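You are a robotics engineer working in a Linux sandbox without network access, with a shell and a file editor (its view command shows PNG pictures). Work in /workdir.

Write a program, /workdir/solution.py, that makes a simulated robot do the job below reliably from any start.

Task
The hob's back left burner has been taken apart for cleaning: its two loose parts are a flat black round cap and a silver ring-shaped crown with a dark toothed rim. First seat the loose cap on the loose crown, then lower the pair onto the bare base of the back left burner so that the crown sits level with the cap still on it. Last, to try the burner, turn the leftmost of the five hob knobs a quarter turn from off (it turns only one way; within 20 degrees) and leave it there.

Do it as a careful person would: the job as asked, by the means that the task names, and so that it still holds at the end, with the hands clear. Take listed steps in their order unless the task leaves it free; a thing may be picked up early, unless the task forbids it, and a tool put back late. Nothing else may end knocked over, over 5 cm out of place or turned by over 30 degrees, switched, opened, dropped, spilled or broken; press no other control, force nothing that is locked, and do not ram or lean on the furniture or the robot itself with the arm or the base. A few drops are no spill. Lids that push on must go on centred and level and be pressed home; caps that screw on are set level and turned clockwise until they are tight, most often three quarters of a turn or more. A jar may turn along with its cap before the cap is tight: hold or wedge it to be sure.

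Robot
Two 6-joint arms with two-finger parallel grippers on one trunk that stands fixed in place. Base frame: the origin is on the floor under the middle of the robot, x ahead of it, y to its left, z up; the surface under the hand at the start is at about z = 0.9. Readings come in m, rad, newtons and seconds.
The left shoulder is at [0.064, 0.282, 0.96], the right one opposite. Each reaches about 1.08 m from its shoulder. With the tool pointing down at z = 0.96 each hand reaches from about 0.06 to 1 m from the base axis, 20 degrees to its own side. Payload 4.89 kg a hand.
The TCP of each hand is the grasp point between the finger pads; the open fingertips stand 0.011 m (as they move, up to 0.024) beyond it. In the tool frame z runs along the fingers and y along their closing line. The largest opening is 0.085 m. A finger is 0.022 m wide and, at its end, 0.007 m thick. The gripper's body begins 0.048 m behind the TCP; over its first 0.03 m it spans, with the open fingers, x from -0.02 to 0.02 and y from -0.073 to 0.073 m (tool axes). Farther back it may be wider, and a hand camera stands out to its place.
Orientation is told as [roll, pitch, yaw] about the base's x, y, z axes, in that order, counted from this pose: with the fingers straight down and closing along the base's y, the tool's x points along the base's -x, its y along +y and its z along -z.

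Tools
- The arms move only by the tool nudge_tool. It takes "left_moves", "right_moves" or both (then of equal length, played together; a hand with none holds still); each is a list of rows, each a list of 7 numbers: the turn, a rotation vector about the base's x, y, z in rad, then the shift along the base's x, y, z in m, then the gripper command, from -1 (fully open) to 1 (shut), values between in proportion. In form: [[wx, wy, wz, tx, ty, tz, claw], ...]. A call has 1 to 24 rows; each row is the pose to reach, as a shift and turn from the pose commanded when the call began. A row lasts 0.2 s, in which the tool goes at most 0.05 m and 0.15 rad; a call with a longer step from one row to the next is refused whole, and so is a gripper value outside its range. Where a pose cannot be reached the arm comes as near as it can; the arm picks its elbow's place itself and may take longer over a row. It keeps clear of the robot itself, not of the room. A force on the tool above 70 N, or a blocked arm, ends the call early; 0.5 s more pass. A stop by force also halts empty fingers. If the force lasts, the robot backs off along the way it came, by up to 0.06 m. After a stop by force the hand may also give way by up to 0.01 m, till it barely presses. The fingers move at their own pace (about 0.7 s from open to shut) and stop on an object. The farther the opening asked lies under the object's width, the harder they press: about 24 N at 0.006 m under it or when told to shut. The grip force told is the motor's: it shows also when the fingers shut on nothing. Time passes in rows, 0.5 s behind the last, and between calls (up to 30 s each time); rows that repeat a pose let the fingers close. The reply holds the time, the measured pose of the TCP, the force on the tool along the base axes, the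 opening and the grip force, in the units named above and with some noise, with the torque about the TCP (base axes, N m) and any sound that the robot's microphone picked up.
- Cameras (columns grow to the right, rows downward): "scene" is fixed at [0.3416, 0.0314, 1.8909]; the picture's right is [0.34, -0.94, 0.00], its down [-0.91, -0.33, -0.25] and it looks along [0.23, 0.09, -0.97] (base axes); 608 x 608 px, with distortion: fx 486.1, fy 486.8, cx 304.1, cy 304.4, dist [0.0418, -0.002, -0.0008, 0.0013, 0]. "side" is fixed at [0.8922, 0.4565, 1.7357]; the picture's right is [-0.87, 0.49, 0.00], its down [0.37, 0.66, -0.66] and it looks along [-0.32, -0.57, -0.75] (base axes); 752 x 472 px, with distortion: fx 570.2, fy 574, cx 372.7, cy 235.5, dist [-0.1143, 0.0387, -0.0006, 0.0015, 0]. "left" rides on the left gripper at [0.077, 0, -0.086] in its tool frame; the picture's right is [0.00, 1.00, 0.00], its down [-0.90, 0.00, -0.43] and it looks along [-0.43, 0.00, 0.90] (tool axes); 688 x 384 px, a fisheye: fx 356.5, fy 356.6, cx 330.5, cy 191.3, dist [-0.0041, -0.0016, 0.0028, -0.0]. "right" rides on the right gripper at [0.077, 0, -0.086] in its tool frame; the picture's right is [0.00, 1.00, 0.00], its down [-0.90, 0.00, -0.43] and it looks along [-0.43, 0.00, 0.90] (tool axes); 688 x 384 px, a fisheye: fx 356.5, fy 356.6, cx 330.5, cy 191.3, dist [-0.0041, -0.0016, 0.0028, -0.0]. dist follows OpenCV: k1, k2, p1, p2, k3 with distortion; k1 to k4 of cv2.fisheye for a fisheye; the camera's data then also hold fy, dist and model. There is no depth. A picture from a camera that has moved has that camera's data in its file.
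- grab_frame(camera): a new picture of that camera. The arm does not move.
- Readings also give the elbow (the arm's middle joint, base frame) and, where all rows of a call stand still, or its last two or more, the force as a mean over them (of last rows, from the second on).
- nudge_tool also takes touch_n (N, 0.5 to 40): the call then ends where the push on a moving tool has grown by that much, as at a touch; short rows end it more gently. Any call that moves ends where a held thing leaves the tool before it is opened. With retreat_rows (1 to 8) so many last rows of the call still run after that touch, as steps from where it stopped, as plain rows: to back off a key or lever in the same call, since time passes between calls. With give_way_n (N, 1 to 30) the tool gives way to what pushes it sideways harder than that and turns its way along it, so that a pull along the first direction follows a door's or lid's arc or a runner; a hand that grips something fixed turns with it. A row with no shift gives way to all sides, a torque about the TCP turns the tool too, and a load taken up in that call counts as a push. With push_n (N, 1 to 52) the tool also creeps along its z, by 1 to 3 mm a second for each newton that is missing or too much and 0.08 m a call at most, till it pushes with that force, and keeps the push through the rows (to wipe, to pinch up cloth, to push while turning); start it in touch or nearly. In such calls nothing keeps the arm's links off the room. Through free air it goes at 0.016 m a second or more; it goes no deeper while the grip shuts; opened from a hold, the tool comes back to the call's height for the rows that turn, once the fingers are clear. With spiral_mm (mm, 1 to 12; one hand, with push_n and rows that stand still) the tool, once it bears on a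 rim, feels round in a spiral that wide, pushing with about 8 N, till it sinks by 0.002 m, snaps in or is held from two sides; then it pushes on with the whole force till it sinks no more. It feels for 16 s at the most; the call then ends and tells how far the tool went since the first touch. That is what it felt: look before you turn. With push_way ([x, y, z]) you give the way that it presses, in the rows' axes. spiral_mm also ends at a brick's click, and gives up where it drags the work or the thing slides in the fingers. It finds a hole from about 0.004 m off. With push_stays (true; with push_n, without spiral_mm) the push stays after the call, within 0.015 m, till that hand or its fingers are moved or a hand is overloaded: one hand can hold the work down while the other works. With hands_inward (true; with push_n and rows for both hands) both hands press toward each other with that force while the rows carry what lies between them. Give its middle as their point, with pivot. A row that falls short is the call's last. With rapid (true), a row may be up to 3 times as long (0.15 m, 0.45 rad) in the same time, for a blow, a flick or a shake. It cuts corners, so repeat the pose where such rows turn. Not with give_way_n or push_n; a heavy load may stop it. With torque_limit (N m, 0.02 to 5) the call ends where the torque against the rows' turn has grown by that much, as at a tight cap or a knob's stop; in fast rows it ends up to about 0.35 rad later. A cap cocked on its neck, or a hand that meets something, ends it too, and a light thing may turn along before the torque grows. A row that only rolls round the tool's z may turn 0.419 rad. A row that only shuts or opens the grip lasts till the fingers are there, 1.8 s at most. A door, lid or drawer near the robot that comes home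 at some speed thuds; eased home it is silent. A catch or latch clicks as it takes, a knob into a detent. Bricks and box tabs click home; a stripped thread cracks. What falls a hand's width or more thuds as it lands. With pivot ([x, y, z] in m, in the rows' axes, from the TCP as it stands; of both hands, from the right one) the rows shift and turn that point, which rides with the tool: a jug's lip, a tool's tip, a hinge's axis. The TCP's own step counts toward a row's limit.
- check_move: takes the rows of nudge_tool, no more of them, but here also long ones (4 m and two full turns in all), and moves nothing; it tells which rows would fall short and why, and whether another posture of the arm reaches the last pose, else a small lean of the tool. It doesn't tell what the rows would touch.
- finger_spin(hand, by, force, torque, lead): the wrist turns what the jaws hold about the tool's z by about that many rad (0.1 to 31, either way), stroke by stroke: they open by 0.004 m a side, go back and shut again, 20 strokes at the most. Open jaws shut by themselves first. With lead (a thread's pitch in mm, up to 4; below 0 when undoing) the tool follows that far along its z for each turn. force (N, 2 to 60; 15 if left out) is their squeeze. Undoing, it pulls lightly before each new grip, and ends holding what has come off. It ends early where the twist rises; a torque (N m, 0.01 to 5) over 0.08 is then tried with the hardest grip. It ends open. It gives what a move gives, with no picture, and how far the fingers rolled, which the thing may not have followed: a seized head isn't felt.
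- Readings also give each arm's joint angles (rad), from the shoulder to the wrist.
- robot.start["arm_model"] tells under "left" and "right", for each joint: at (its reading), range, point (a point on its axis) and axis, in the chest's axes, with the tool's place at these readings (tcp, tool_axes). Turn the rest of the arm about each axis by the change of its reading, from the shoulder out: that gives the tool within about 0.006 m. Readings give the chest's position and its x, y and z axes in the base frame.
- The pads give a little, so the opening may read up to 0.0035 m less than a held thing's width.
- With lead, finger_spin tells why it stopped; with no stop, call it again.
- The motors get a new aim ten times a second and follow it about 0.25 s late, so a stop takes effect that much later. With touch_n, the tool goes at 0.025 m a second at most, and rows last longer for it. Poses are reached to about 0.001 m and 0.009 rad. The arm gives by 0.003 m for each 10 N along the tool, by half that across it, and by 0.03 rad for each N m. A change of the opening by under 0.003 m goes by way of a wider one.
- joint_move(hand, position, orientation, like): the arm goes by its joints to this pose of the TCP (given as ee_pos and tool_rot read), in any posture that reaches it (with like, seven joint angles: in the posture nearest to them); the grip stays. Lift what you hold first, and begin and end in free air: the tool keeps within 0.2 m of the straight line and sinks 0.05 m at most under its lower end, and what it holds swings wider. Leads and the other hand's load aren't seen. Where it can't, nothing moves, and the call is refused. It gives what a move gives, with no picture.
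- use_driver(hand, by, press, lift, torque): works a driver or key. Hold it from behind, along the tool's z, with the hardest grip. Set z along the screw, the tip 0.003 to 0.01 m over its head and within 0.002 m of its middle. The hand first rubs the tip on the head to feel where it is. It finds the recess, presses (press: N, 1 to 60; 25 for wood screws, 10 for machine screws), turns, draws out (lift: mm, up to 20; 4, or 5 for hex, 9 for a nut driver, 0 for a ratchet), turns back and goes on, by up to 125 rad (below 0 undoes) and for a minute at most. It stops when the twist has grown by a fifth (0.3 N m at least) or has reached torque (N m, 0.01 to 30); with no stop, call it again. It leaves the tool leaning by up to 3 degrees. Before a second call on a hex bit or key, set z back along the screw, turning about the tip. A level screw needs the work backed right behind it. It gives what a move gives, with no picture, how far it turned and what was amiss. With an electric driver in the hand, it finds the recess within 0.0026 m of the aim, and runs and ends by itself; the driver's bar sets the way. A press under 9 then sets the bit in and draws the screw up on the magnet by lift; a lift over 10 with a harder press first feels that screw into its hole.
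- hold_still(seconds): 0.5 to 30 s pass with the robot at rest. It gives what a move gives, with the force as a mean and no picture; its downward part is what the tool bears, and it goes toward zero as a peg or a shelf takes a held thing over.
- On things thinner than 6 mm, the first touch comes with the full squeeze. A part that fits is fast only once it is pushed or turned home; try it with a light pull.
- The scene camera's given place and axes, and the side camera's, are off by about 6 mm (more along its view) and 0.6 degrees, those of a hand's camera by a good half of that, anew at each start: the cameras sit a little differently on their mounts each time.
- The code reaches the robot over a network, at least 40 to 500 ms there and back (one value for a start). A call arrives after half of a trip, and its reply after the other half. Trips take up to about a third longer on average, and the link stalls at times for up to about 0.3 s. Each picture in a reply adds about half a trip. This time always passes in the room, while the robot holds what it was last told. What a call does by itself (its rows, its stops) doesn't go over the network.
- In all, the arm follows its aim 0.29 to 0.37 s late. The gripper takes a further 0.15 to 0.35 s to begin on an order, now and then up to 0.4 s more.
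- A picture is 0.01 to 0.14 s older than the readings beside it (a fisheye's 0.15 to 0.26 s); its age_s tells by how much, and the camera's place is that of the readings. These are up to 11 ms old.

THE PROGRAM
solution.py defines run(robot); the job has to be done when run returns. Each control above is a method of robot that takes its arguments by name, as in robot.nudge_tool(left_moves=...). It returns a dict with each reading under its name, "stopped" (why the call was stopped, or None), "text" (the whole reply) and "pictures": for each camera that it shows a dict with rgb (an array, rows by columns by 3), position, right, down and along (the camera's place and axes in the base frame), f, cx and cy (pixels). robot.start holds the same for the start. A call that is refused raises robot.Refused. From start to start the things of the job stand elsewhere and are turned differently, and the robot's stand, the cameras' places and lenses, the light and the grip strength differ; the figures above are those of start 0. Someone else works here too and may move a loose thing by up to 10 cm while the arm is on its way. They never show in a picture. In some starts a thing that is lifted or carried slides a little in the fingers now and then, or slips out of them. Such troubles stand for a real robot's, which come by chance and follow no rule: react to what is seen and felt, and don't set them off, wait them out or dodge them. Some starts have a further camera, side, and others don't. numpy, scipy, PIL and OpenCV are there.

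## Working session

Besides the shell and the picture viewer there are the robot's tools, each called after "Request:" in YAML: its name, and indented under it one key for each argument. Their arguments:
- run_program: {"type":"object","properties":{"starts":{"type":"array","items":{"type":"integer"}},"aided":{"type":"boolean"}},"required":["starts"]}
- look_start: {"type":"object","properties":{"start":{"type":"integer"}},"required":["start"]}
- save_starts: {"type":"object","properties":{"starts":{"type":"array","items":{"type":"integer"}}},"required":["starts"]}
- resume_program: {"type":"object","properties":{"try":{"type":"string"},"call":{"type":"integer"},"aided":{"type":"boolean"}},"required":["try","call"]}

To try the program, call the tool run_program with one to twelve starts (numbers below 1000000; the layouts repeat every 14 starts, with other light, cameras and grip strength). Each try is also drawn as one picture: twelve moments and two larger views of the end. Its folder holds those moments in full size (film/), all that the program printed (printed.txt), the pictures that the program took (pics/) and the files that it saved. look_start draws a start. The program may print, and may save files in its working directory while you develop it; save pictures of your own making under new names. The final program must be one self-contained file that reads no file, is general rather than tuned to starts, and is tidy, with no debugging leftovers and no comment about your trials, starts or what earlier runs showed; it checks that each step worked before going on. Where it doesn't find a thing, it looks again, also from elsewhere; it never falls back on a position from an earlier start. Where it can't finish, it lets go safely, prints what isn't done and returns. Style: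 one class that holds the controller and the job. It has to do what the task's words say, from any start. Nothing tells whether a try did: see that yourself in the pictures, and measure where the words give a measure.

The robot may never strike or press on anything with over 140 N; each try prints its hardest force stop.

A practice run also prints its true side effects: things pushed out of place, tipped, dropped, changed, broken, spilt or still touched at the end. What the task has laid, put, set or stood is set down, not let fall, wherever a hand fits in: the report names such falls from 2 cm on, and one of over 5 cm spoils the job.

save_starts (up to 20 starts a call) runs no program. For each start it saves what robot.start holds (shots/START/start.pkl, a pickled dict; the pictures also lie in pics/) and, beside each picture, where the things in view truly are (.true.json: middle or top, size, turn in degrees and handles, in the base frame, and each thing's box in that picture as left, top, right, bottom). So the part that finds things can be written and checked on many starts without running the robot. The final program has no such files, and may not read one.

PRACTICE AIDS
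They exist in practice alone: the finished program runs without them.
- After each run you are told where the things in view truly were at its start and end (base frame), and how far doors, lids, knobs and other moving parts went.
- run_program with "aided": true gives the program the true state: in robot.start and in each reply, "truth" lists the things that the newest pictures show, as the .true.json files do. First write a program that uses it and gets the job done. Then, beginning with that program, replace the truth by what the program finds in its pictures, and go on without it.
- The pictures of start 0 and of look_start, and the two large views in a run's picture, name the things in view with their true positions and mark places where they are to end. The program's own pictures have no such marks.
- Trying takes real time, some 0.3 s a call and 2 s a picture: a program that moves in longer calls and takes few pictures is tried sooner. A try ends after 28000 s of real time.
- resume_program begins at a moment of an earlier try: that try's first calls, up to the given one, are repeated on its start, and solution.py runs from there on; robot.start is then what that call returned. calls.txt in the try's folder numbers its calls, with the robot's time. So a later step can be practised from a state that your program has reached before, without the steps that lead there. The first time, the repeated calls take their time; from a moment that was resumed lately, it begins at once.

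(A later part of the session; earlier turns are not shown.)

```bash
cd /workdir && cat main.py
```

```text
"""Put the hob's back left burner together again and turn its knob a quarter turn.

The left hand does the work and measures with its own camera. All the parts are round, so each
is found as a pattern of rings in a plan view and then measured by fitting circles to its edges.

A part's pose is [x, y, z, rx, ry]: the middle of its underside and its tilt (a rotation vector).
The hand's pose is [x, y, z, roll, pitch, yaw]. Lengths are in metres and angles in radians.
"""
import contextlib
import itertools

import cv2
import numpy as np
from scipy.ndimage import gaussian_filter1d, map_coordinates, maximum_filter
from scipy.optimize import least_squares
from scipy.spatial.transform import Rotation

STEPS = ("seat the cap on the crown", "seat the pair on the base", "turn the knob")

UP = np.array([0.0, 0.0, 1.0])
OPEN = 0.085
FINGER_HALF_WIDTH = 0.011
TOUCH_N = 4.0
FULL_LEAN = 0.5         # with this lean the hand reaches the back of the hob

CAP_RADIUS = 0.0374
CAP_RISE = 0.0133       # the seated cap's underside over the crown's
BASE_RISE = 0.017       # the burner base's top over the worktop
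KNOB_TOP = 0.035        # the top of a knob's bar over the worktop
CARRY_HEIGHT = 0.033    # a carried part's underside over the worktop

# A shape is made of outlines. An outline is (sign, circles): the hull of its circles, darker
# inside than outside for sign 1. A circle is (radius, height).
CAP = ((1, ((CAP_RADIUS, 0.0031), (CAP_RADIUS, 0.0065))),)
CROWN_RIM = ((1, ((0.0387, 0.0148),)),)
CROWN = CROWN_RIM + ((1, ((0.0157, 0.0092),)),)
PAIR = ((1, ((0.0387, 0.0148), (CAP_RADIUS, 0.0065 + CAP_RISE))),)
BASE = ((-1, ((0.0147, 0.0), (0.0147, 0.0047))),)
KNOB = ((1, ((0.0153, 0.0087), (0.0153, 0.0149))),)

# The least and the most opening of a good grip. A pair has to be held by the crown, not by its cap.
OPENINGS = {CAP: (0.072, 0.0785), CROWN: (0.072, 0.082), PAIR: (0.077, 0.082)}

# Ring patterns: (height over the thing's pose, pairs of a darker and a lighter radius).
RINGS = {
    "cap": (0.0065, [(0.033, 0.043)]),
    "crown": (0.013, [(0.034, 0.044), (0.034, 0.021)]),
    "base": (0.002, [(0.026, 0.008), (0.026, 0.050)]),
    "knob": (0.015, [(0.011, 0.024)]),
}

# How far a fit may be expected to move each of a pose's five numbers.
FREE = np.array([0.006, 0.006, 0.006, 0.1, 0.1])
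LEVEL = np.array([0.006, 0.006, 0.006, 1e-5, 1e-5])
SIDEWAYS = np.array([0.006, 0.006, 1e-6, 1e-5, 1e-5])
# The same for the camera's error: its shift, its turn, and the edges' bias in pixels.
LENS_SPREAD = np.array([0.004, 0.004, 0.004, 0.007, 0.007, 0.007, 0.3])


# ---------------------------------------------------------------- geometry

def attitude(heading, lean=0.0):
    """The hand's turn from straight down; with a lean its fingers point forward."""
    return Rotation.from_euler("xyz", [0.0, -lean, heading])


def turn_of(hand):
    return Rotation.from_euler("xyz", hand[..., 3:])


def hand_pose(point, turn, heading):
    """A pose of the hand, with its yaw counted near that heading."""
    roll, pitch, yaw = turn.as_euler("xyz")
    return np.r_[point, roll, pitch, heading + wrapped(yaw - heading)]


def raised(pose, height):
    return np.r_[pose[:2], pose[2] + height, pose[3:]]


def ahead(heading):
    return np.array([np.cos(heading), np.sin(heading), 0.0])


def wrapped(angle):
    return (angle + np.pi) % (2 * np.pi) - np.pi


def level_pose(place, z):
    return np.array([place[0], place[1], z, 0.0, 0.0])


def tilt_of(pose):
    return Rotation.from_rotvec(np.concatenate([pose[..., 3:], 0 * pose[..., :1]], -1))


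def pose_from(point, normal):
    angle = np.arctan2(np.hypot(*normal[:2]), normal[2])
    return np.r_[point, np.array([-normal[1], normal[0]]) / np.sinc(angle / np.pi)]


def apart(a, b):
    return float(np.hypot(a[0] - b[0], a[1] - b[1]))


def finger_reach(opening):
    """How far the fingertips stand beyond the TCP: they swing out on links as they shut."""
    return np.sqrt(0.0571 ** 2 - (opening / 2 - 0.0049) ** 2) - 0.032


def rests_on(part, seat):
    """Whether a part lies as it does when it has sunk into a seat of that pose."""
    return (apart(part, seat) < 0.0025 and abs(part[2] - seat[2]) < 0.0014
            and np.linalg.norm(part[3:] - seat[3:]) < 0.04)


def cap_seat(crown):
    return np.r_[crown[:3] + tilt_of(crown).apply(CAP_RISE * UP), crown[3:]]


# ---------------------------------------------------------------- the hand's camera

def camera_pose(view, lens):
    """The camera's place and axes (as rows), corrected for how it sits on its mount."""
    axes = np.array([view["right"], view["down"], view["along"]], float)
    return view["position"] + lens[:3] @ axes, Rotation.from_rotvec(lens[3:6]).as_matrix() @ axes


def project(view, lens, points):
    eye, axes = camera_pose(view, lens)
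    x, y, z = np.moveaxis((points - eye) @ axes.T, -1, 0)
    r = np.hypot(x, y) + 1e-12
    t = np.arctan2(r, z)
    scale = t * np.polyval([*view["dist"][3::-1], 1], t * t) / r
    return np.stack([view["cx"] + view["f"] * x * scale, view["cy"] + view["fy"] * y * scale], -1)


def rays_through(view, pixels):
    """Unit rays in the camera's axes."""
    xy = (pixels - [view["cx"], view["cy"]]) / [view["f"], view["fy"]]
    r = np.linalg.norm(xy, axis=1) + 1e-12
    t = r
    for _ in range(5):
        t = r / np.polyval([*view["dist"][3::-1], 1], t * t)
    return np.c_[xy * (np.sin(t) / r)[:, None], np.cos(t)]


def in_sight(view, lens, points):
    """Which points lie in the picture, and neither behind the fingers nor under a held cap."""
    pixels = project(view, lens, points)
    rows, columns = view["gray"].shape
    seen = np.all((pixels > 4) & (pixels < [columns - 5, rows - 5]), -1)
    eye = camera_pose(view, lens)[0]
    if "cap" in view:
        share = (view["cap"][2] + 0.003 - eye[2]) / (points[..., 2:] - eye[2])
        crossing = eye + share * (points - eye) - view["cap"][:3]
        seen &= np.linalg.norm(crossing[..., :2], axis=-1) > CAP_RADIUS + 0.004
    to_hand = turn_of(view["hand"]).as_matrix()
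    ray, eye = (points - eye) @ to_hand, (eye - view["hand"][:3]) @ to_hand
    forward = np.maximum(ray[..., 0], 1e-6)
    for x in (-FINGER_HALF_WIDTH - 0.002, 0.0, FINGER_HALF_WIDTH + 0.002):
        share = (x - eye[0]) / forward
        y, z = eye[1] + share * ray[..., 1], eye[2] + share * ray[..., 2]
        seen &= ~((share < 1.15) & (abs(y) > view["opening"] / 2 - 0.003)
                  & (z > -finger_reach(view["opening"]) - 0.003))
    return seen


def brightness(view, pixels):
    return map_coordinates(view["gray"], [pixels[..., 1], pixels[..., 0]], order=1, mode="nearest")


# ---------------------------------------------------------------- finding and measuring

def ring_peaks(view, lens, kind, level, middle, reach, cell=0.002):
    """The places on a level, within reach of middle, that look like that kind of thing.

    Each is (score, x, y, level), the best first.
    """
    height, pairs = RINGS[kind]
    margin = int(max(map(max, pairs)) / cell) + 1
    size = 2 * int(reach / cell) + 1
    steps = (np.arange(size + 2 * margin) - size // 2 - margin) * cell
    x, y = np.meshgrid(middle[0] + steps, middle[1] + steps, indexing="ij")
    points = np.stack([x, y, np.full_like(x, level + height)], -1)
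    plan = cv2.GaussianBlur(np.log(brightness(view, project(view, lens, points))), (0, 0), 0.7)
    plan[~in_sight(view, lens, points)] = np.nan

    def ring(radius):
        angles = np.arange(24) * np.pi / 12
        corners = margin + np.rint(radius / cell * np.c_[np.cos(angles), np.sin(angles)]).astype(int)
        return np.array([plan[i:i + size, j:j + size] for i, j in corners])

    def contrast(dark, light):
        return np.nan_to_num(np.clip(ring(light) - ring(dark), -0.5, 0.5)).mean(0) / 0.5

    score = np.min([contrast(*pair) for pair in pairs], 0)
    if kind == "cap":
        rim = ring(0.030)
        for radius in (0.006, 0.020):
            score -= np.nan_to_num(np.minimum(abs(ring(radius) - rim), 0.8), nan=0.3).mean(0) / 2
    smooth = cv2.GaussianBlur(score, (0, 0), 1.2)
    peaks = np.argwhere((smooth == maximum_filter(smooth, int(0.03 / cell))) & (score > 0.3))
    found = [(score[i, j], x[margin + i, margin + j], y[margin + i, margin + j], level) for i, j in peaks]
    return sorted(found, reverse=True)


def knob_row(peaks):
    """Five evenly spaced knobs among the peaks, leftmost first, or None."""
    if len(peaks) < 5:
        return None
    scores, places = np.array(peaks)[:40, 0], np.array(peaks)[:40, 1:3]
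    best, best_score = None, 0.0
    for first in places:
        for last in places:
            step = (last - first) / 4
            if not 0.05 < np.linalg.norm(step) < 0.085 or -step[1] < abs(step[0]):
                continue
            gaps = np.linalg.norm(first + np.arange(5)[:, None, None] * step - places, axis=2)
            nearest = gaps.argmin(1)
            score = scores[nearest].sum() + 2 * scores[nearest].min()
            if gaps.min(1).max() < 0.008 and score > best_score:
                best, best_score = places[nearest], score
    return best if best_score > 3.5 else None


def outline_points(view, lens, pose, circles, count):
    """Where an outline should show: pixel, outward normal, pixels per metre, circle, 3-D point.

    pose may hold many guesses, one to a row.
    """
    angles = np.arange(count) * 2 * np.pi / count
    spokes = np.c_[np.cos(angles), np.sin(angles), np.zeros(count)]
    axes = tilt_of(pose).as_matrix().swapaxes(-1, -2)
    layers = []
    for radius, height in circles:
        point = pose[..., None, :3] + (radius * spokes + height * UP) @ axes
        pixel = project(view, lens, point)
        tangent = np.roll(pixel, 1, -2) - np.roll(pixel, -1, -2)
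        normal = tangent[..., ::-1] * [1, -1] / np.linalg.norm(tangent, axis=-1, keepdims=True)
        outward = (project(view, lens, point + 1e-4 * spokes @ axes) - pixel) / 1e-4
        scale = (outward * normal).sum(-1, keepdims=True)
        layers.append(np.concatenate([pixel, normal * np.sign(scale), abs(scale), point], -1))
    layers = np.array(layers)
    outermost = (layers[..., :2] * layers[0, ..., 2:4]).sum(-1).argmax(0)
    hull = np.take_along_axis(layers, outermost[None, ..., None], 0)[0]
    return hull[..., :2], hull[..., 2:4], hull[..., 4], outermost, hull[..., 5:]


def outline_contrast(views, lens, shape, guesses, width):
    """For each of many poses, the mean step in brightness across its outlines.

    The cap may lie before something darker, so for it any step away from its own shade counts.
    """
    steps = []
    for view, (sign, circles) in itertools.product(views, shape):
        pixel, normal, _, _, point = outline_points(view, lens, guesses, circles, 32)
        outside, inside = (np.log(brightness(view, pixel + way * width * normal)) for way in (1, -1))
        if shape is CAP:
            face = (pixel + pixel.mean(-2, keepdims=True)) / 2
            shade = np.log(np.median(brightness(view, face), -1, keepdims=True))
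            step = np.minimum(abs(outside - shade), 0.6) - np.minimum(abs(inside - shade), 0.6)
        else:
            step = np.clip(sign * (outside - inside), -0.6, 0.6)
        steps.append(step * in_sight(view, lens, point))
    return np.mean(steps, (0, 2))


def rough_pose(views, lens, shape, pose, spread, seed):
    """Close in, from coarse to fine, on the pose whose outlines have the most contrast."""
    random = np.random.default_rng(seed)
    guesses = pose + spread * random.standard_normal((1500, 5))
    for width in (10, 7, 5, 4, 3, 2):
        best = guesses[np.argsort(-outline_contrast(views, lens, shape, guesses, width))[:36]]
        middle = best.mean(0)
        guesses = middle + random.standard_normal((500, 36)) @ (best - middle) / 4.5
    return best[0]


def trace_edge(view, lens, pose, outline, span):
    """The edge nearest to an outline, searched span pixels to each side."""
    sign, circles = outline
    pixel, normal, scale, circle, point = outline_points(view, lens, pose, circles, 90)
    offsets = np.arange(-span - 2, span + 2.1, 0.25)
    lines = pixel[:, None] + offsets[:, None] * normal[:, None]
    along = normal[:, None, ::-1] * [1, -1]
    profile = np.mean([brightness(view, lines + k * along) for k in (-1, 0, 1)], 0)
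    slope = sign * gaussian_filter1d(profile, 2.5, order=1)
    strength = slope / gaussian_filter1d(profile, 6)
    crest = slope == maximum_filter(slope, (1, 3))
    index = (strength * crest)[:, 8:-8].argmax(1) + 8
    row = np.arange(len(index))
    before, at, after = (slope[row, index + k] for k in (-1, 0, 1))
    offset = offsets[index] + 0.25 * np.clip(0.5 * (before - after) / (before - 2 * at + after - 1e-12), -1, 1)
    expected = in_sight(view, lens, point)
    keep = expected & crest[row, index] & (strength[row, index] > 0.015)
    return {"view": view, "sign": sign, "expected": expected.sum(), "scale": scale[keep],
            "circle": np.array(circles)[circle[keep]],
            "rays": rays_through(view, (pixel + offset[:, None] * normal)[keep])}


def edge_errors(edge, lens, pose):
    """How far, in pixels, each traced point lies outside its circle."""
    eye, axes = camera_pose(edge["view"], lens)
    radius, height = edge["circle"].T
    normal = tilt_of(pose).apply(UP)
    centre = pose[:3] + height[:, None] * normal - eye
    rays = edge["rays"] @ axes
    hit = rays * (centre @ normal / (rays @ normal))[:, None]
    return (np.linalg.norm(hit - centre, axis=1) - radius) * edge["scale"] - edge["sign"] * lens[6]


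def fit_shape(views, lens, shape, guess, spread, spans, lens_spread=()):
    """Fit a shape's pose, and with lens_spread also the camera's error, to the edges in some views.

    Returns both, and the share of the outline that was found in place in the worst view.
    """
    first = np.r_[guess, lens]
    spread = np.r_[spread, lens_spread]

    def unpack(x):
        return np.split(first + np.pad(x * spread, (0, len(first) - len(x))), [5])

    x = np.zeros(len(spread))
    for span in spans:
        pose, lens = unpack(x)
        edges = [trace_edge(view, lens, pose, outline, span) for view in views for outline in shape]
        width = max(0.5, span / 5)

        def residuals(x):
            pose, lens = unpack(x)
            gaps = np.concatenate([edge_errors(edge, lens, pose) for edge in edges]) / width
            return np.r_[np.sign(gaps) * np.sqrt(np.log1p(gaps ** 2)), x]

        x = least_squares(residuals, x, max_nfev=25, ftol=1e-5).x
    pose, lens = unpack(x)
    shares = [(abs(edge_errors(edge, lens, pose)) < 1.2).sum() / max(edge["expected"], 36) for edge in edges]
    return pose, lens, float(np.reshape(shares, (len(views), -1)).mean(1).min())


def measure(views, lens, shape, guess, spread):
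    """A shape's pose near a guess, and the share of its outline that was found."""
    fits = [fit_shape(views, lens, shape, guess, spread, (8, 4, 2.5))]
    for seed, boldness in enumerate((1, 1, 2)):
        if fits[-1][2] > 0.85:
< truncated lines 346-586 >
...untimeError("the back left burner's base can't be found")

    def candidates(self, kind, shape):
        """For each sighting: close views of it, the measured pose and the share of the outline found."""
        for place in self.sightings(kind):
            views = self.close_views(place)
            pose, share = measure(views, self.lens, shape, place, FREE)
            if share > 0.3 and apart(pose, place) > 0.015 and self.is_open_ground(pose):
                views = self.close_views(pose)
                pose, share = measure(views, self.lens, shape, pose, FREE)
            if self.is_open_ground(pose):
                yield views, pose, share

    def lies_flat(self, part):
        """Whether a part lies on the worktop itself, and not on the hob or the other part."""
        return part[2] < self.worktop + 0.0013

    def settled(self, part):
        return level_pose(part, self.worktop) if self.lies_flat(part) else part

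    def find_crown(self):
        """The bare crown's pose."""
        for _, crown, share in self.candidates("crown", CROWN):
            if share > 0.6:
                self.last_seen["crown"] = crown
                return self.settled(crown)
        raise RuntimeError("the crown can't be found")

    def find_cap(self):
        """(CAP, its pose) for a loose cap; (PAIR, the crown's pose) if it is seated on the crown."""
        for views, cap, cap_share in self.candidates("cap", CAP):
            if not is_plain(views[0], self.lens, cap):
                continue
            if cap[2] > self.worktop + CAP_RISE / 2:
                pair, pair_share = measure(views, self.lens, PAIR, raised(cap, -CAP_RISE), FREE)
                # A pair that lies askew on the hob shows less of its outline.
                enough = 0.72 if self.lies_flat(pair) or rests_on(pair, self.base) else 0.58
                if pair_share > enough and pair[2] > self.worktop - 0.002:
                    self.last_seen.update(cap=cap, crown=pair)
                    return PAIR, self.settled(pair)
            if cap_share > 0.33:
                self.last_seen["cap"] = cap
                return CAP, self.settled(cap)
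        raise RuntimeError("the cap can't be found")

    # ------------------------------------------------------------ holding a part

    def in_hand(self, pose):
        """A part's underside and its normal, in the hand's axes."""
        hand = self.hand()
        return turn_of(hand).inv().apply([pose[:3] - hand[:3], tilt_of(pose).apply(UP)])

    def held_pose(self, key="grip"):
        hand = self.hand()
        offset, normal = turn_of(hand).apply(self.held[key])
        return pose_from(hand[:3] + offset, normal)

    def hand_for(self, pose):
        """The hand's pose that brings the held part to a pose."""
        offset, normal = self.held["grip"]
        turn = attitude(self.heading, self.held["lean"])
        turn = tilt_of(pose) * tilt_of(pose_from(offset, turn.apply(normal))).inv() * turn
        return hand_pose(pose[:3] - turn.apply(offset), turn, self.heading)

    def grip_heading(self, part, shape):
        """A heading that keeps the fingers clear of a part's neighbours.

        The toothed rim stands out beyond the cap only in some directions, so each miss shifts the choice.
        """
        on_worktop = self.depth(part) < -0.03
        obstacles = [(knob, 0.02) for knob in self.knobs] + [(self.front_burner(), 0.035)]
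        if shape is CAP:
            obstacles.append((self.last_seen["crown"], 0.04))

        def merit(swing):
            across = 0.047 * ahead(self.heading + swing + np.pi / 2)
            fingers = (part[:3] + across, part[:3] - across)
            gaps = [apart(finger, place) - radius for finger in fingers for place, radius in obstacles]
            if on_worktop:
                gaps += [-0.045 - self.depth(finger) for finger in fingers]
            return min(*gaps, 0.02) - 0.003 * abs(swing)

        swings = np.radians(np.arange(-108, 90, 36) + (0, 18, 9, 27)[self.misses % 4])
        least, most = (-1.6, 1.3) if on_worktop else (-0.65, 0.5)
        return self.heading + max(swings[(least < swings) & (swings < most)], key=merit)

    def close_on(self, part, shape, lean):
        """Bring the fingers down round a part and shut them; False if they don't grip its rim."""
        heading = self.grip_heading(part, shape)
        tips = finger_reach(0.076) * np.cos(lean) + FINGER_HALF_WIDTH * np.sin(lean)
        # The fingertips end just over the part's underside; deeper on the thin rim of a leaning cap.
        clearance = 0.0025 - (0.012 * np.linalg.norm(part[3:]) if shape is CAP else 0.0)
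        offset = (tips + clearance) * UP - 0.008 * np.sin(lean) * ahead(heading)
        grip, above = (hand_pose(part[:3] + tilt_of(part).apply(offset + rise * UP),
                                 tilt_of(part) * attitude(heading, lean), heading) for rise in (0.0, 0.035))
        if not self.travel(above):
            return False
        if self.move(grip, step=0.005, touch_n=TOUCH_N):
            self.set_fingers(0.066)
            least, most = OPENINGS[shape]
            if least < self.reading["left_opening"] < most:
                return True
            self.set_fingers(OPEN)
        self.move(above, step=0.01)
        return False

    def pick_up(self, part, shape, lean):
        """Grip a part, note how it lies in the fingers and lift it a little; False if that failed."""
        # A part that tilts toward the robot must not add to the lean, or the camera meets the hob.
        lean = np.clip(lean + part[3:] @ ahead(self.heading + np.pi / 2)[:2], 0.0, lean)
        if not self.close_on(part, shape, lean):
            self.misses += 1
            return False
        self.misses = 0
        views = [self.look()]
        gripped, share = measure(views, self.lens, shape, part, SIDEWAYS)
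        if share < 0.4 or apart(gripped, part) > 0.006:
            gripped = part
        # One picture tells height and tilt with a bias, so only changes from this one count later.
        seen, _ = measure(views, self.lens, shape, gripped, FREE)
        if np.linalg.norm((seen - gripped) / FREE) > 0.5:
            seen = gripped
        self.held = {"shape": shape, "lean": lean, "grip": self.in_hand(gripped), "seen": self.in_hand(seen)}
        self.move(raised(self.aim, self.carry_height(part) - part[2]), step=0.01)
        return self.still_holding()

    def carry_height(self, part):
        """The height at which a part clears the hob, and what it rests on."""
        return max(self.worktop + CARRY_HEIGHT, part[2] + 0.016)

    def still_holding(self):
        """Whether the fingers have their whole load; if not, they let go of what is left and rise."""
        opening = self.reading["left_opening"]
        if opening > OPENINGS[self.held["shape"]][0]:
            return True
        if opening > OPENINGS[CAP][0]:
            self.put_down()
        else:
            self.release(fall=0.02)
        return False

    def release(self, fall=0.0):
        """Open the fingers, rise, and note where the load should lie now."""
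        part, shape = self.held_pose(), self.held["shape"]
        part[2] = max(part[2] - fall, self.worktop)
        self.last_seen["cap" if shape is CAP else "crown"] = part
        if shape is PAIR:
            self.last_seen["cap"] = cap_seat(part)
        self.held = None
        self.set_fingers(OPEN)
        self.move(raised(self.aim, 0.04), step=0.01)

    def check_grip(self):
        """Look how the part lies in the fingers now; False if it isn't to be seen there."""
        seen, share = measure([self.look()], self.lens, self.held["shape"], self.held_pose("seen"), FREE)
        if share < 0.6:
            return False
        seen = self.in_hand(seen)
        self.held["grip"] = self.held["grip"] + seen - self.held["seen"]
        self.held["seen"] = seen
        return True

    def carry(self, place):
        """Carry the held part low and level to a place, by the clear lane left of the front burner."""
        here, back = self.held_pose(), self.depth(self.base)
        lane = [(-0.05, 0.09), (back - 0.15, 0.09), (back - 0.085, 0.0)]
        low, high = sorted((self.depth(here), self.depth(place)))
        stops = [self.on_hob(depth, left) for depth, left in lane if low < depth < high - 0.01]
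        if self.depth(place) < self.depth(here):
            stops.reverse()
        for stop in stops + [place]:
            height = max(self.worktop + CARRY_HEIGHT, here[2] if apart(stop, here) < 0.1 else 0.0)
            arrived = self.move(self.hand_for(level_pose(stop, height)), step=0.02, turn_step=0.08)
            if not self.still_holding():
                return False
            if not arrived:
                self.put_down()
                return False
        return True

    def put_down(self):
        """Lower the held part till it touches what is under it, and let go."""
        self.move(raised(self.aim, self.worktop - 0.004 - self.held_pose()[2]), step=0.002, touch_n=TOUCH_N)
        self.release()

    def set_aside(self, other):
        """Set the held part down before the hob, well away from the other part."""
        if self.carry(max(self.spots, key=lambda spot: apart(spot, other))):
            self.put_down()

    def lower_into(self, seat):
        """Lower the held part onto a seat; True if it sank in, else the hand goes back up."""
        start = self.aim
        self.move(self.hand_for(raised(seat, 0.013)), step=0.005, turn_step=0.03, touch_n=TOUCH_N)
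        touched = not self.move(self.hand_for(raised(seat, -0.004)), step=0.001, touch_n=TOUCH_N)
        if touched and abs(self.held_pose()[2] - seat[2]) < 0.0018:
            return True
        self.move(raised(self.aim, start[2] - self.aim[2]), step=0.01)
        return False

    def aim_shifts(self):
        """Where to aim, from the measured seat, each time the part is lowered."""
        forward, left = (np.r_[0.0015 * ahead(self.heading + turn), 0, 0] for turn in (0, np.pi / 2))
        return [0 * left, 0 * left, forward, -forward, left, -left]

    # ------------------------------------------------------------ the job

    def assemble_burner(self):
        """Look how the parts lie and do the next step, until the pair sits on the base."""
        for _ in range(40):
            shape, part = self.find_cap()
            self.steps_done = 1 if shape is PAIR else 0
            if shape is PAIR and rests_on(part, self.base):
                self.steps_done = 2
                return
            if shape is PAIR and self.misses >= 4:
                # The crown can't be gripped under this cap: take the cap off and begin again.
                shape, part = CAP, cap_seat(part)
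            if shape is PAIR:
                self.seat_pair(part)
            elif not self.lies_flat(part):
                if self.pick_up(part, CAP, self.least_lean(part)):
                    self.set_aside(self.last_seen["crown"])
            elif self.lies_flat(crown := self.find_crown()):
                self.seat_cap(part, crown)
            elif self.pick_up(crown, CROWN, self.least_lean(crown)):
                self.set_aside(part)
        raise RuntimeError("the parts don't come to rest in their seats")

    def seat_cap(self, cap, crown):
        """Carry the cap over the crown, look at both once more, and lower it in."""
        if not self.pick_up(cap, CAP, max(self.least_lean(cap), self.least_lean(crown))):
            return
        for shift in self.aim_shifts():
            if not self.carry(crown + 0.09 * (cap - crown) / apart(cap, crown)):
                return
            if not self.check_grip():
                break
            if not self.carry(crown[:3] + 0.02 * ahead(self.heading)):
                return
            view = dict(self.look(), cap=self.held_pose())
            seen, share = measure([view], self.lens, CROWN_RIM, crown, SIDEWAYS)
            if share < 0.7:
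                break
            crown = self.last_seen["crown"] = seen
            if not self.carry(crown):
                return
            if self.lower_into(cap_seat(crown) + shift):
                self.release()
                return
            if not self.still_holding():
                return
        self.set_aside(crown)

    def seat_pair(self, pair):
        """Carry the pair over the base, look how it lies in the fingers, and lower it on."""
        if not self.pick_up(pair, PAIR, FULL_LEAN):
            return
        if self.held["lean"] < FULL_LEAN - 0.1:
            # With so upright a grip the base is out of reach: set the pair flat for a new one.
            if self.carry(self.on_hob(self.depth(self.base) - 0.11, 0.04)):
                self.put_down()
            return
        for shift in self.aim_shifts():
            if not self.carry(self.base):
                return
            if not self.check_grip():
                break
            if self.lower_into(self.base + shift):
                self.release()
                return
            if not self.still_holding():
                return
        self.put_down()

    def read_knob(self, swing):
        """The leftmost knob's pose and the heading of its pointer."""
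        for forward in (0.05, 0.035, 0.065):
            view = self.look_at(self.knobs[0], 0.075, swing, forward=forward)
            knob, share = measure([view], self.lens, KNOB, level_pose(self.knobs[0], self.worktop), SIDEWAYS)
            pointer = pointer_heading(view, self.lens, knob)
            if share > 0.55 and pointer is not None:
                return knob, pointer
        raise RuntimeError("the leftmost knob can't be made out")

    def turn_knob(self):
        """Turn the knob anticlockwise, or clockwise if it won't go that way, and check its pointer."""
        knob, off = self.read_knob(-np.pi)
        pointer, way = off, 1
        for _ in range(4):
            rest = way * np.pi / 2 - wrapped(pointer - off)
            middle = self.heading - np.pi / 2 - rest / 2
            heading = middle + wrapped(2 * (pointer - middle)) / 2
            grip = np.r_[knob[:2], self.worktop + 0.0445, 0.0, 0.0, heading]
            self.travel(raised(grip, 0.04))
            self.set_fingers(0.03)
            resisted = False
            if self.move(grip, step=0.005, touch_n=TOUCH_N):
                self.set_fingers(0.0)
                goal = np.r_[self.aim[:5], heading + rest]
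                resisted = not self.move(goal, turn_step=0.06, hold=2, torque_limit=0.4)
                self.set_fingers(0.03)
            self.move(raised(self.aim, 0.04), step=0.01)
            knob, pointer = self.read_knob(-np.pi / 2)
            turned = wrapped(pointer - off)
            if abs(abs(turned) - np.pi / 2) < 0.17:
                return
            if resisted and abs(turned) < 0.2:
                way = -way
        raise RuntimeError("the knob doesn't come to a quarter turn")


def run(robot):
    BurnerJob(robot).run()
```

```bash
cd /workdir && sed -n 340,590p solution.py
```

```text
def measure(views, lens, shape, guess, spread):
    """A shape's pose near a guess, and the share of its outline that was found."""
    fits = [fit_shape(views, lens, shape, guess, spread, (8, 4, 2.5))]
    for seed, boldness in enumerate((1, 1, 2)):
        if fits[-1][2] > 0.85:
            break
        rough = rough_pose(views, lens, shape, guess, spread * np.r_[3 * [boldness], 1, 1], seed)
        fits.append(fit_shape(views, lens, shape, rough, spread, (5, 2.5)))
    poses, _, shares = map(np.array, zip(*fits))
    best = np.argmax(shares + outline_contrast(views, lens, shape, poses, 3))
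    return poses[best], shares[best]


def is_plain(view, lens, cap):
    """Whether a disc is dark all over like the cap, without the base's boss or the crown's silver."""
    spokes = tilt_of(cap).apply([ahead(angle) for angle in np.arange(24) * np.pi / 12])
    rings = cap[:3] + 0.005 * UP + np.multiply.outer([0.008, 0.021, 0.033], spokes)
    shades = np.median(brightness(view, project(view, lens, rings)), 1)
    return shades.max() < 1.5 * shades[-1]


def pointer_heading(view, lens, knob):
    """The heading of the white line on a knob's bar, or None."""
    angles = np.radians(np.arange(0, 360, 2))
    radii = np.linspace(0.005, 0.011, 7)
    spokes = np.c_[np.cos(angles), np.sin(angles), 0 * angles]
    points = knob[:3] + KNOB_TOP * UP + spokes[:, None] * radii[:, None]
    light = np.percentile(brightness(view, project(view, lens, points)), 25, axis=1)
    if light.max() < 2 * np.median(light):
        return None
    near_peak = abs(wrapped(angles - angles[light.argmax()])) < 0.5
    direction = (np.maximum(light - 0.6 * light.max(), 0) * near_peak) @ spokes
    return np.arctan2(direction[1], direction[0])


# ---------------------------------------------------------------- the robot and its job

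class BurnerJob:
    """Drives the left hand through the job and keeps what it has measured so far."""

    def __init__(self, robot):
        self.robot = robot
        self.reading = robot.start
        self.aim = np.r_[robot.start["left_ee_pos"], robot.start["left_tool_rot"]]
        self.width = OPEN
        self.lens = np.zeros(7)
        self.worktop = 0.9
        self.heading = 0.0      # from the hob's front to its back
        self.knobs = None
        self.base = None
        self.last_seen = {}     # where to look first for the cap and the crown
        self.spots = []         # places on the worktop where a part may be set aside
        self.held = None
        self.misses = 0         # failed grips in a row
        self.steps_done = 0

    def run(self):
        try:
            self.park_right_hand()
            self.find_knobs()
            self.calibrate()
            self.find_base()
            self.assemble_burner()
            self.turn_knob()
            print("Done: the burner is together and its knob is turned a quarter turn.")
        except (RuntimeError, self.robot.Refused) as trouble:
            print(f"Stopped, because {trouble}. Not done: {'; '.join(STEPS[self.steps_done:])}.")
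        finally:
            with contextlib.suppress(self.robot.Refused):
                self.withdraw()

    # ------------------------------------------------------------ moving

    def hand(self):
        """The left hand's measured pose."""
        turn = Rotation.from_euler("xyz", self.reading["left_tool_rot"])
        return hand_pose(self.reading["left_ee_pos"], turn, self.aim[5])

    def move(self, goal, step=0.04, turn_step=0.12, hold=1, **limits):
        """Move the left hand in a straight line; False if it was stopped or fell short."""
        start, way = self.aim, goal - self.aim
        count = int(max(np.linalg.norm(way[:3]) / step, np.linalg.norm(way[3:]) / turn_step)) + 1
        path = start + np.minimum(np.arange(1, count + hold + 1) / count, 1)[:, None] * way
        for poses in np.array_split(path, (len(path) + 23) // 24):
            turns = (turn_of(poses) * turn_of(self.aim).inv()).as_rotvec()
            rows = np.c_[turns, poses[:, :3] - self.aim[:3], np.full(len(poses), 1 - 2 * self.width / OPEN)]
            self.reading = self.robot.nudge_tool(left_moves=rows.tolist(), **limits)
            self.aim = poses[-1]
            stopped = self.reading["stopped"]
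            if stopped and "row's line" in stopped:
                weighted = way * [1, 1, 1, 0.01, 0.01, 0.01]
                self.aim = start + way * ((self.hand() - start) @ weighted) / (way @ weighted + 1e-12)
                return False
            if stopped or np.linalg.norm(self.hand()[:3] - self.aim[:3]) > 0.008:
                self.aim = self.hand()
                return False
        if np.linalg.norm(way[:3]) < 0.06:
            # Short moves end nearest to their aim, so they show how far the reckoning has drifted.
            self.aim[:3] += 0.2 * (self.hand() - self.aim)[:3]
        return True

    def set_fingers(self, width):
        self.width = width
        self.move(self.aim, hold=3)

    def in_reach(self, goal):
        row = [*(turn_of(goal) * turn_of(self.aim).inv()).as_rotvec(), *(goal[:3] - self.aim[:3]), -1.0]
        return "every row is in reach" in self.robot.check_move(left_moves=[list(map(float, row))])["text"]

    def least_lean(self, place):
        """The least lean of the hand with which it can work at a place."""
        point = np.r_[place[:2], self.worktop + 0.1] + 0.03 * ahead(self.heading)
        for lean in (0.0, FULL_LEAN / 2):
            if self.in_reach(np.r_[point, 0.0, -lean, self.heading]):
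                return lean
        return FULL_LEAN

    def depth(self, place):
        """How far behind the row of knobs a place lies."""
        return float((place[:2] - self.knobs[0]) @ ahead(self.heading)[:2])

    def on_hob(self, depth, left):
        """The place so far behind the knobs and so far to the left of the left burners."""
        along = (depth - self.depth(self.base)) * ahead(self.heading)
        return (self.base[:3] + along + left * ahead(self.heading + np.pi / 2))[:2]

    def travel(self, goal, hold=1):
        """Move the empty hand to a pose, above the things on the worktop and round the hob's middle."""
        if apart(goal, self.aim) > 0.12:
            height = self.worktop + 0.11
            if self.aim[2] < height - 0.02:
                self.move(raised(self.aim, height - self.aim[2]), hold=0)
            if self.base is not None and (self.depth(goal) > 0.1) != (self.depth(self.aim) > 0.1):
                self.move(np.r_[self.on_hob(0.05, 0.02), height, 0.0, -0.2, self.heading], hold=0)
            if goal[2] < height - 0.02:
                self.move(raised(goal, height - goal[2]), hold=0)
        return self.move(goal, hold=hold)

    def park_right_hand(self):
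        """Lift the idle hand out of the way without swinging its shoulder over the worktop."""
        way = np.array([0.34, -0.34, 1.45]) - self.reading["right_ee_pos"]
        rows = [[0, 0, 0, *(way * row / 16).tolist(), -1] for row in range(1, 17)]
        self.reading = self.robot.nudge_tool(right_moves=rows)
        if self.reading["stopped"]:
            raise RuntimeError("the right arm can't get out of the way")

    def withdraw(self):
        """Set down what is held, and bring the open hand up and off the hob."""
        if self.held:
            self.put_down()
        self.move(raised(self.aim, max(0.0, self.worktop + 0.12 - self.aim[2])))
        self.width = OPEN
        self.travel(np.array([0.42, 0.2, self.worktop + 0.25, 0.0, 0.0, 0.0]))

    # ------------------------------------------------------------ looking

    def look(self):
        picture = self.robot.grab_frame(camera="left")["pictures"]["left"]
        return dict(picture, gray=picture["rgb"].mean(2, dtype=np.float32) / 255 + 0.02,
                    hand=self.hand(), opening=self.reading["left_opening"])

    def look_at(self, place, distance, swing=0.0, lean=0.0, forward=0.0):
        """A picture with the fingers pointing at a place from a distance, swung from the hob's heading."""
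        heading = self.heading + swing
        point = np.r_[place[:2], self.worktop + 0.02] + attitude(heading, lean).apply(distance * UP)
        self.travel(np.r_[point + forward * ahead(heading), 0.0, -lean, heading], hold=3)
        return self.look()

    def close_views(self, place):
        """One steep and two slanting pictures of a place."""
        return [self.look_at(place, 0.07, 0.0, self.least_lean(place), 0.01),
                self.look_at(place, 0.06, -0.4, FULL_LEAN, 0.01),
                self.look_at(place, 0.06, 0.0, FULL_LEAN + 0.1)]

    def sightings(self, kind):
        """Rough poses where the cap or the crown may be: where it was last, then twice all round."""
        lookouts = [((0.40, 0.0), 0.28, 0.3), ((0.40, 0.15), 0.22, 0.25), ((0.42, -0.12), 0.2, 0.25)]
        if self.base is not None:
            lookouts += [(self.on_hob(depth, 0.03), 0.16, 0.2) for depth in (0.05, 0.25)]
        if kind in self.last_seen:
            lookouts.insert(0, (self.last_seen[kind], 0.14, 0.14))
            yield self.last_seen[kind]
        for place, distance, reach in lookouts + lookouts:
            view = self.look_at(place, distance, lean=self.least_lean(place))
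            peaks = sorted((peak for rise in (0.0, 0.015, 0.03)
                            for peak in ring_peaks(view, self.lens, kind, self.worktop + rise, place, reach)),
                           key=lambda peak: peak[0] - 3 * peak[3], reverse=True)
            tried = []
            for score, x, y, z in peaks:
                pose = level_pose((x, y), z)
                if score > 0.45 and len(tried) < 2 and self.is_open_ground(pose) and all(
                        apart(pose, other) > 0.04 for other in tried):
                    tried.append(pose)
                    yield pose

    def is_open_ground(self, place):
        """Whether a loose part could lie here: before the hob or on its bare left side."""
        if self.depth(place) < -0.03:
            return True
        if self.base is None:
            return False
        left = (place - self.base)[:2] @ ahead(self.heading + np.pi / 2)[:2]
        return -0.07 < left < 0.2 and apart(place, self.front_burner()) > 0.045

    def front_burner(self):
        return self.on_hob(0.39 * self.depth(self.base), -0.008)

    def find_knobs(self):
        for place in ((0.54, -0.1), (0.5, 0.0), (0.58, -0.05), (0.45, -0.1), (0.55, 0.12)):
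            view = self.look_at(place, 0.26)
            self.knobs = knob_row(ring_peaks(view, self.lens, "knob", self.worktop, (0.58, -0.1), 0.35))
            if self.knobs is not None:
                x, y = np.polyfit(np.arange(5), self.knobs, 1)[0]
                self.heading = np.arctan2(x, -y)
                return
        raise RuntimeError("the row of five knobs can't be found")

    def calibrate(self):
        """Look at the crown from all round, to learn the worktop's height and how the camera sits."""
        aside = 0.07 * ahead(self.heading + np.pi / 2)
        for place in self.sightings("crown"):
            views = [self.look_at(place, 0.06), self.look_at(place, 0.06, swing=1.2),
                     self.look_at(place[:3] - aside, 0.06, lean=FULL_LEAN),
                     self.look_at(place[:3] + aside, 0.06, lean=FULL_LEAN),
                     self.look_at(place, 0.06, swing=-1.5), self.look_at(place, 0.12)]
            rough = rough_pose(views, self.lens, CROWN, place, LEVEL, 0)
            crown, lens, share = fit_shape(views, self.lens, CROWN, rough, LEVEL, (14, 10, 5, 2.5), LENS_SPREAD)
            if share > 0.75:
                self.lens, self.worktop, self.last_seen["crown"] = lens, crown[2], crown
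                self.spots = [crown[:3], crown[:3] + 0.19 * ahead(self.heading - np.pi / 2)]
                return
        raise RuntimeError("the crown can't be found")

    def find_base(self):
        """The bare base: a bright boss on a dark disc, far behind the leftmost knob."""
        back, left = ahead(self.heading)[:2], ahead(self.heading + np.pi / 2)[:2]
        middle = self.knobs[0] + 0.35 * back + 0.07 * left
        for depth, side in ((0.16, 0.10), (0.22, 0.06), (0.12, 0.15)):
            view = self.look_at(self.knobs[0] + depth * back + side * left, 0.2, lean=0.2)
            for _, x, y, z in ring_peaks(view, self.lens, "base", self.worktop + BASE_RISE, middle, 0.14)[:1]:
                place = level_pose((x, y), z)
                base, share = measure(self.close_views(place), self.lens, BASE, place, SIDEWAYS)
                if share > 0.7:
                    self.base = base
                    return
        raise RuntimeError("the back left burner's base can't be found")

    def candidates(self, kind, shape):
        """For each sighting: close views of it, the measured pose and the share of the outline found."""
        for place in self.sightings(kind):
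```

Request:
run_program:
  starts: [5001,5002]

```text
start 5001: the program ran to its end; ended at 235 s after 136 calls; force stops 0; side effects: none; picture: runs/022_start5001/film.png
truly, at the start (base frame, m): medium burner cap middle [0.385, -0.034, 0.904], turned -90.0 degrees; back left burner crown top [0.45, 0.1, 0.916], turned -90.0 degrees; medium burner crown middle [0.45, 0.1, 0.908], turned -90.0 degrees; back left burner knob middle [0.569, -0.053, 0.916], turned to 0.0 degrees (shut 0.0, open 150.0); front right burner knob middle [0.569, -0.251, 0.916], turned to 0.0 degrees (shut 0.0, open 150.0); back right burner knob middle [0.569, -0.317, 0.916], turned to 0.0 degrees (shut 0.0, open 150.0); middle burner knob middle [0.569, -0.185, 0.916], turned to 0.0 degrees (shut 0.0, open 150.0); striped tea towel middle [0.666, 0.28, 0.911]; front left burner knob middle [0.569, -0.119, 0.916], turned to 0.0 degrees (shut 0.0, open 150.0); small burner cap middle [0.699, 0.018, 0.935], turned -90.0 degrees; small burner crown middle [0.699, 0.018, 0.926], turned -90.0 degrees; small saucepan middle [0.738, -0.195, 0.996], turned -176.0 degrees; egg middle [0.805, -0.148, 0.975], turned 42.0 degrees; egg middle [0.824, -0.215, 0.975], turned 148.0 degrees; wok burner cap middle [0.803, -0.186, 0.932], turned -90.0 degrees; wok burner crown middle [0.803, -0.186, 0.924], turned -90.0 degrees
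truly, at the end (base frame, m): medium burner cap middle [0.903, 0.025, 0.935], turned -89.0 degrees; back left burner crown top [0.904, 0.025, 0.934], turned -90.0 degrees; medium burner crown middle [0.904, 0.025, 0.926], turned -90.0 degrees; back left burner knob middle [0.569, -0.053, 0.916], turned to 89.2 degrees (shut 0.0, open 150.0); striped tea towel middle [0.666, 0.28, 0.911]; small burner cap middle [0.699, 0.018, 0.935], turned -90.0 degrees; small burner crown middle [0.699, 0.018, 0.926], turned -90.0 degrees; front left burner knob middle [0.569, -0.119, 0.916], turned to 0.0 degrees (shut 0.0, open 150.0)
truly, parts that move: back left burner knob turns from 0 (shut) to 150 (open) degrees: 0 at the start, 0 to 89.2 on the way, 89.2 at the end; front right burner knob turns from 0 (shut) to 150 (open) degrees: 0 at the start, 0 to 0 on the way, 0 at the end; back right burner knob turns from 0 (shut) to 150 (open) degrees: 0 at the start, 0 to 0 on the way, 0 at the end; middle burner knob turns from 0 (shut) to 150 (open) degrees: 0 at the start, 0 to 0 on the way, 0 at the end; front left burner knob turns from 0 (shut) to 150 (open) degrees: 0 at the start, 0 to 0 on the way, 0 at the end; kitchen timer dial turns from 0 (shut) to 355 (open) degrees: 0 at the start, 0 to 0 on the way, 0 at the end; pepper grinder head turns from 0 (shut) to 360 (open) degrees: 0 at the start, 0 to 0 on the way, 0 at the end; salt grinder head turns from 0 (shut) to 360 (open) degrees: -0 at the start, -0 to -0 on the way, -0 at the end
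Done: the burner is together and its knob is turned a quarter turn.

start 5002: the program ran to its end; ended at 210 s after 116 calls; force stops 0; side effects: none; picture: runs/022_start5002/film.png
truly, at the start (base frame, m): medium burner cap middle [0.409, -0.095, 0.904], turned -90.0 degrees; back left burner crown top [0.45, 0.1, 0.916], turned -90.0 degrees; medium burner crown middle [0.45, 0.1, 0.908], turned -90.0 degrees; back left burner knob middle [0.569, -0.053, 0.916], turned to 0.0 degrees (shut 0.0, open 150.0); middle burner knob middle [0.569, -0.185, 0.916], turned to 0.0 degrees (shut 0.0, open 150.0); front left burner knob middle [0.569, -0.119, 0.916], turned to 0.0 degrees (shut 0.0, open 150.0); striped tea towel middle [0.666, 0.28, 0.911]; front right burner knob middle [0.569, -0.251, 0.916], turned to 0.0 degrees (shut 0.0, open 150.0); back right burner knob middle [0.569, -0.317, 0.916], turned to 0.0 degrees (shut 0.0, open 150.0); small burner cap middle [0.698, 0.018, 0.935], turned -90.0 degrees; small burner crown middle [0.698, 0.019, 0.926], turned -90.0 degrees; small saucepan middle [0.739, -0.194, 0.996], turned -175.0 degrees; top narrow unit drawer middle [0.59, 0.275, 0.778], slid to 0.0 (shut 0.0, open 0.66); egg middle [0.805, -0.148, 0.975], turned 42.0 degrees; kitchen timer dial middle [0.865, 0.305, 0.948], turned to 0.0 degrees (shut 0.0, open 355.0)
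truly, at the end (base frame, m): medium burner cap middle [0.904, 0.028, 0.935], turned -90.0 degrees; back left burner crown top [0.903, 0.027, 0.934], turned -90.0 degrees; medium burner crown middle [0.903, 0.027, 0.926], turned -90.0 degrees; back left burner knob middle [0.569, -0.053, 0.916], turned to 90.4 degrees (shut 0.0, open 150.0); striped tea towel middle [0.666, 0.28, 0.911]; small burner cap middle [0.698, 0.018, 0.935], turned -90.0 degrees; small burner crown middle [0.698, 0.019, 0.926], turned -90.0 degrees; top narrow unit drawer middle [0.59, 0.275, 0.778], slid to 0.0 (shut 0.0, open 0.66); front left burner knob middle [0.569, -0.119, 0.916], turned to 0.0 degrees (shut 0.0, open 150.0)
truly, parts that move: back left burner knob turns from 0 (shut) to 150 (open) degrees: 0 at the start, 0 to 90.4 on the way, 90.4 at the end; middle burner knob turns from 0 (shut) to 150 (open) degrees: 0 at the start, 0 to 0 on the way, 0 at the end; front left burner knob turns from 0 (shut) to 150 (open) degrees: 0 at the start, 0 to 0 on the way, 0 at the end; front right burner knob turns from 0 (shut) to 150 (open) degrees: 0 at the start, 0 to 0 on the way, 0 at the end; back right burner knob turns from 0 (shut) to 150 (open) degrees: 0 at the start, 0 to 0 on the way, 0 at the end; top narrow unit drawer slides from 0 (shut) to 660 (open) mm: 0 at the start, 0 to 0 on the way, 0 at the end; kitchen timer dial turns from 0 (shut) to 355 (open) degrees: 0 at the start, 0 to 0 on the way, 0 at the end; second narrow unit drawer slides from 0 (shut) to 660 (open) mm: 0 at the start, 0 to 0 on the way, 0 at the end
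Done: the burner is together and its knob is turned a quarter turn.
```

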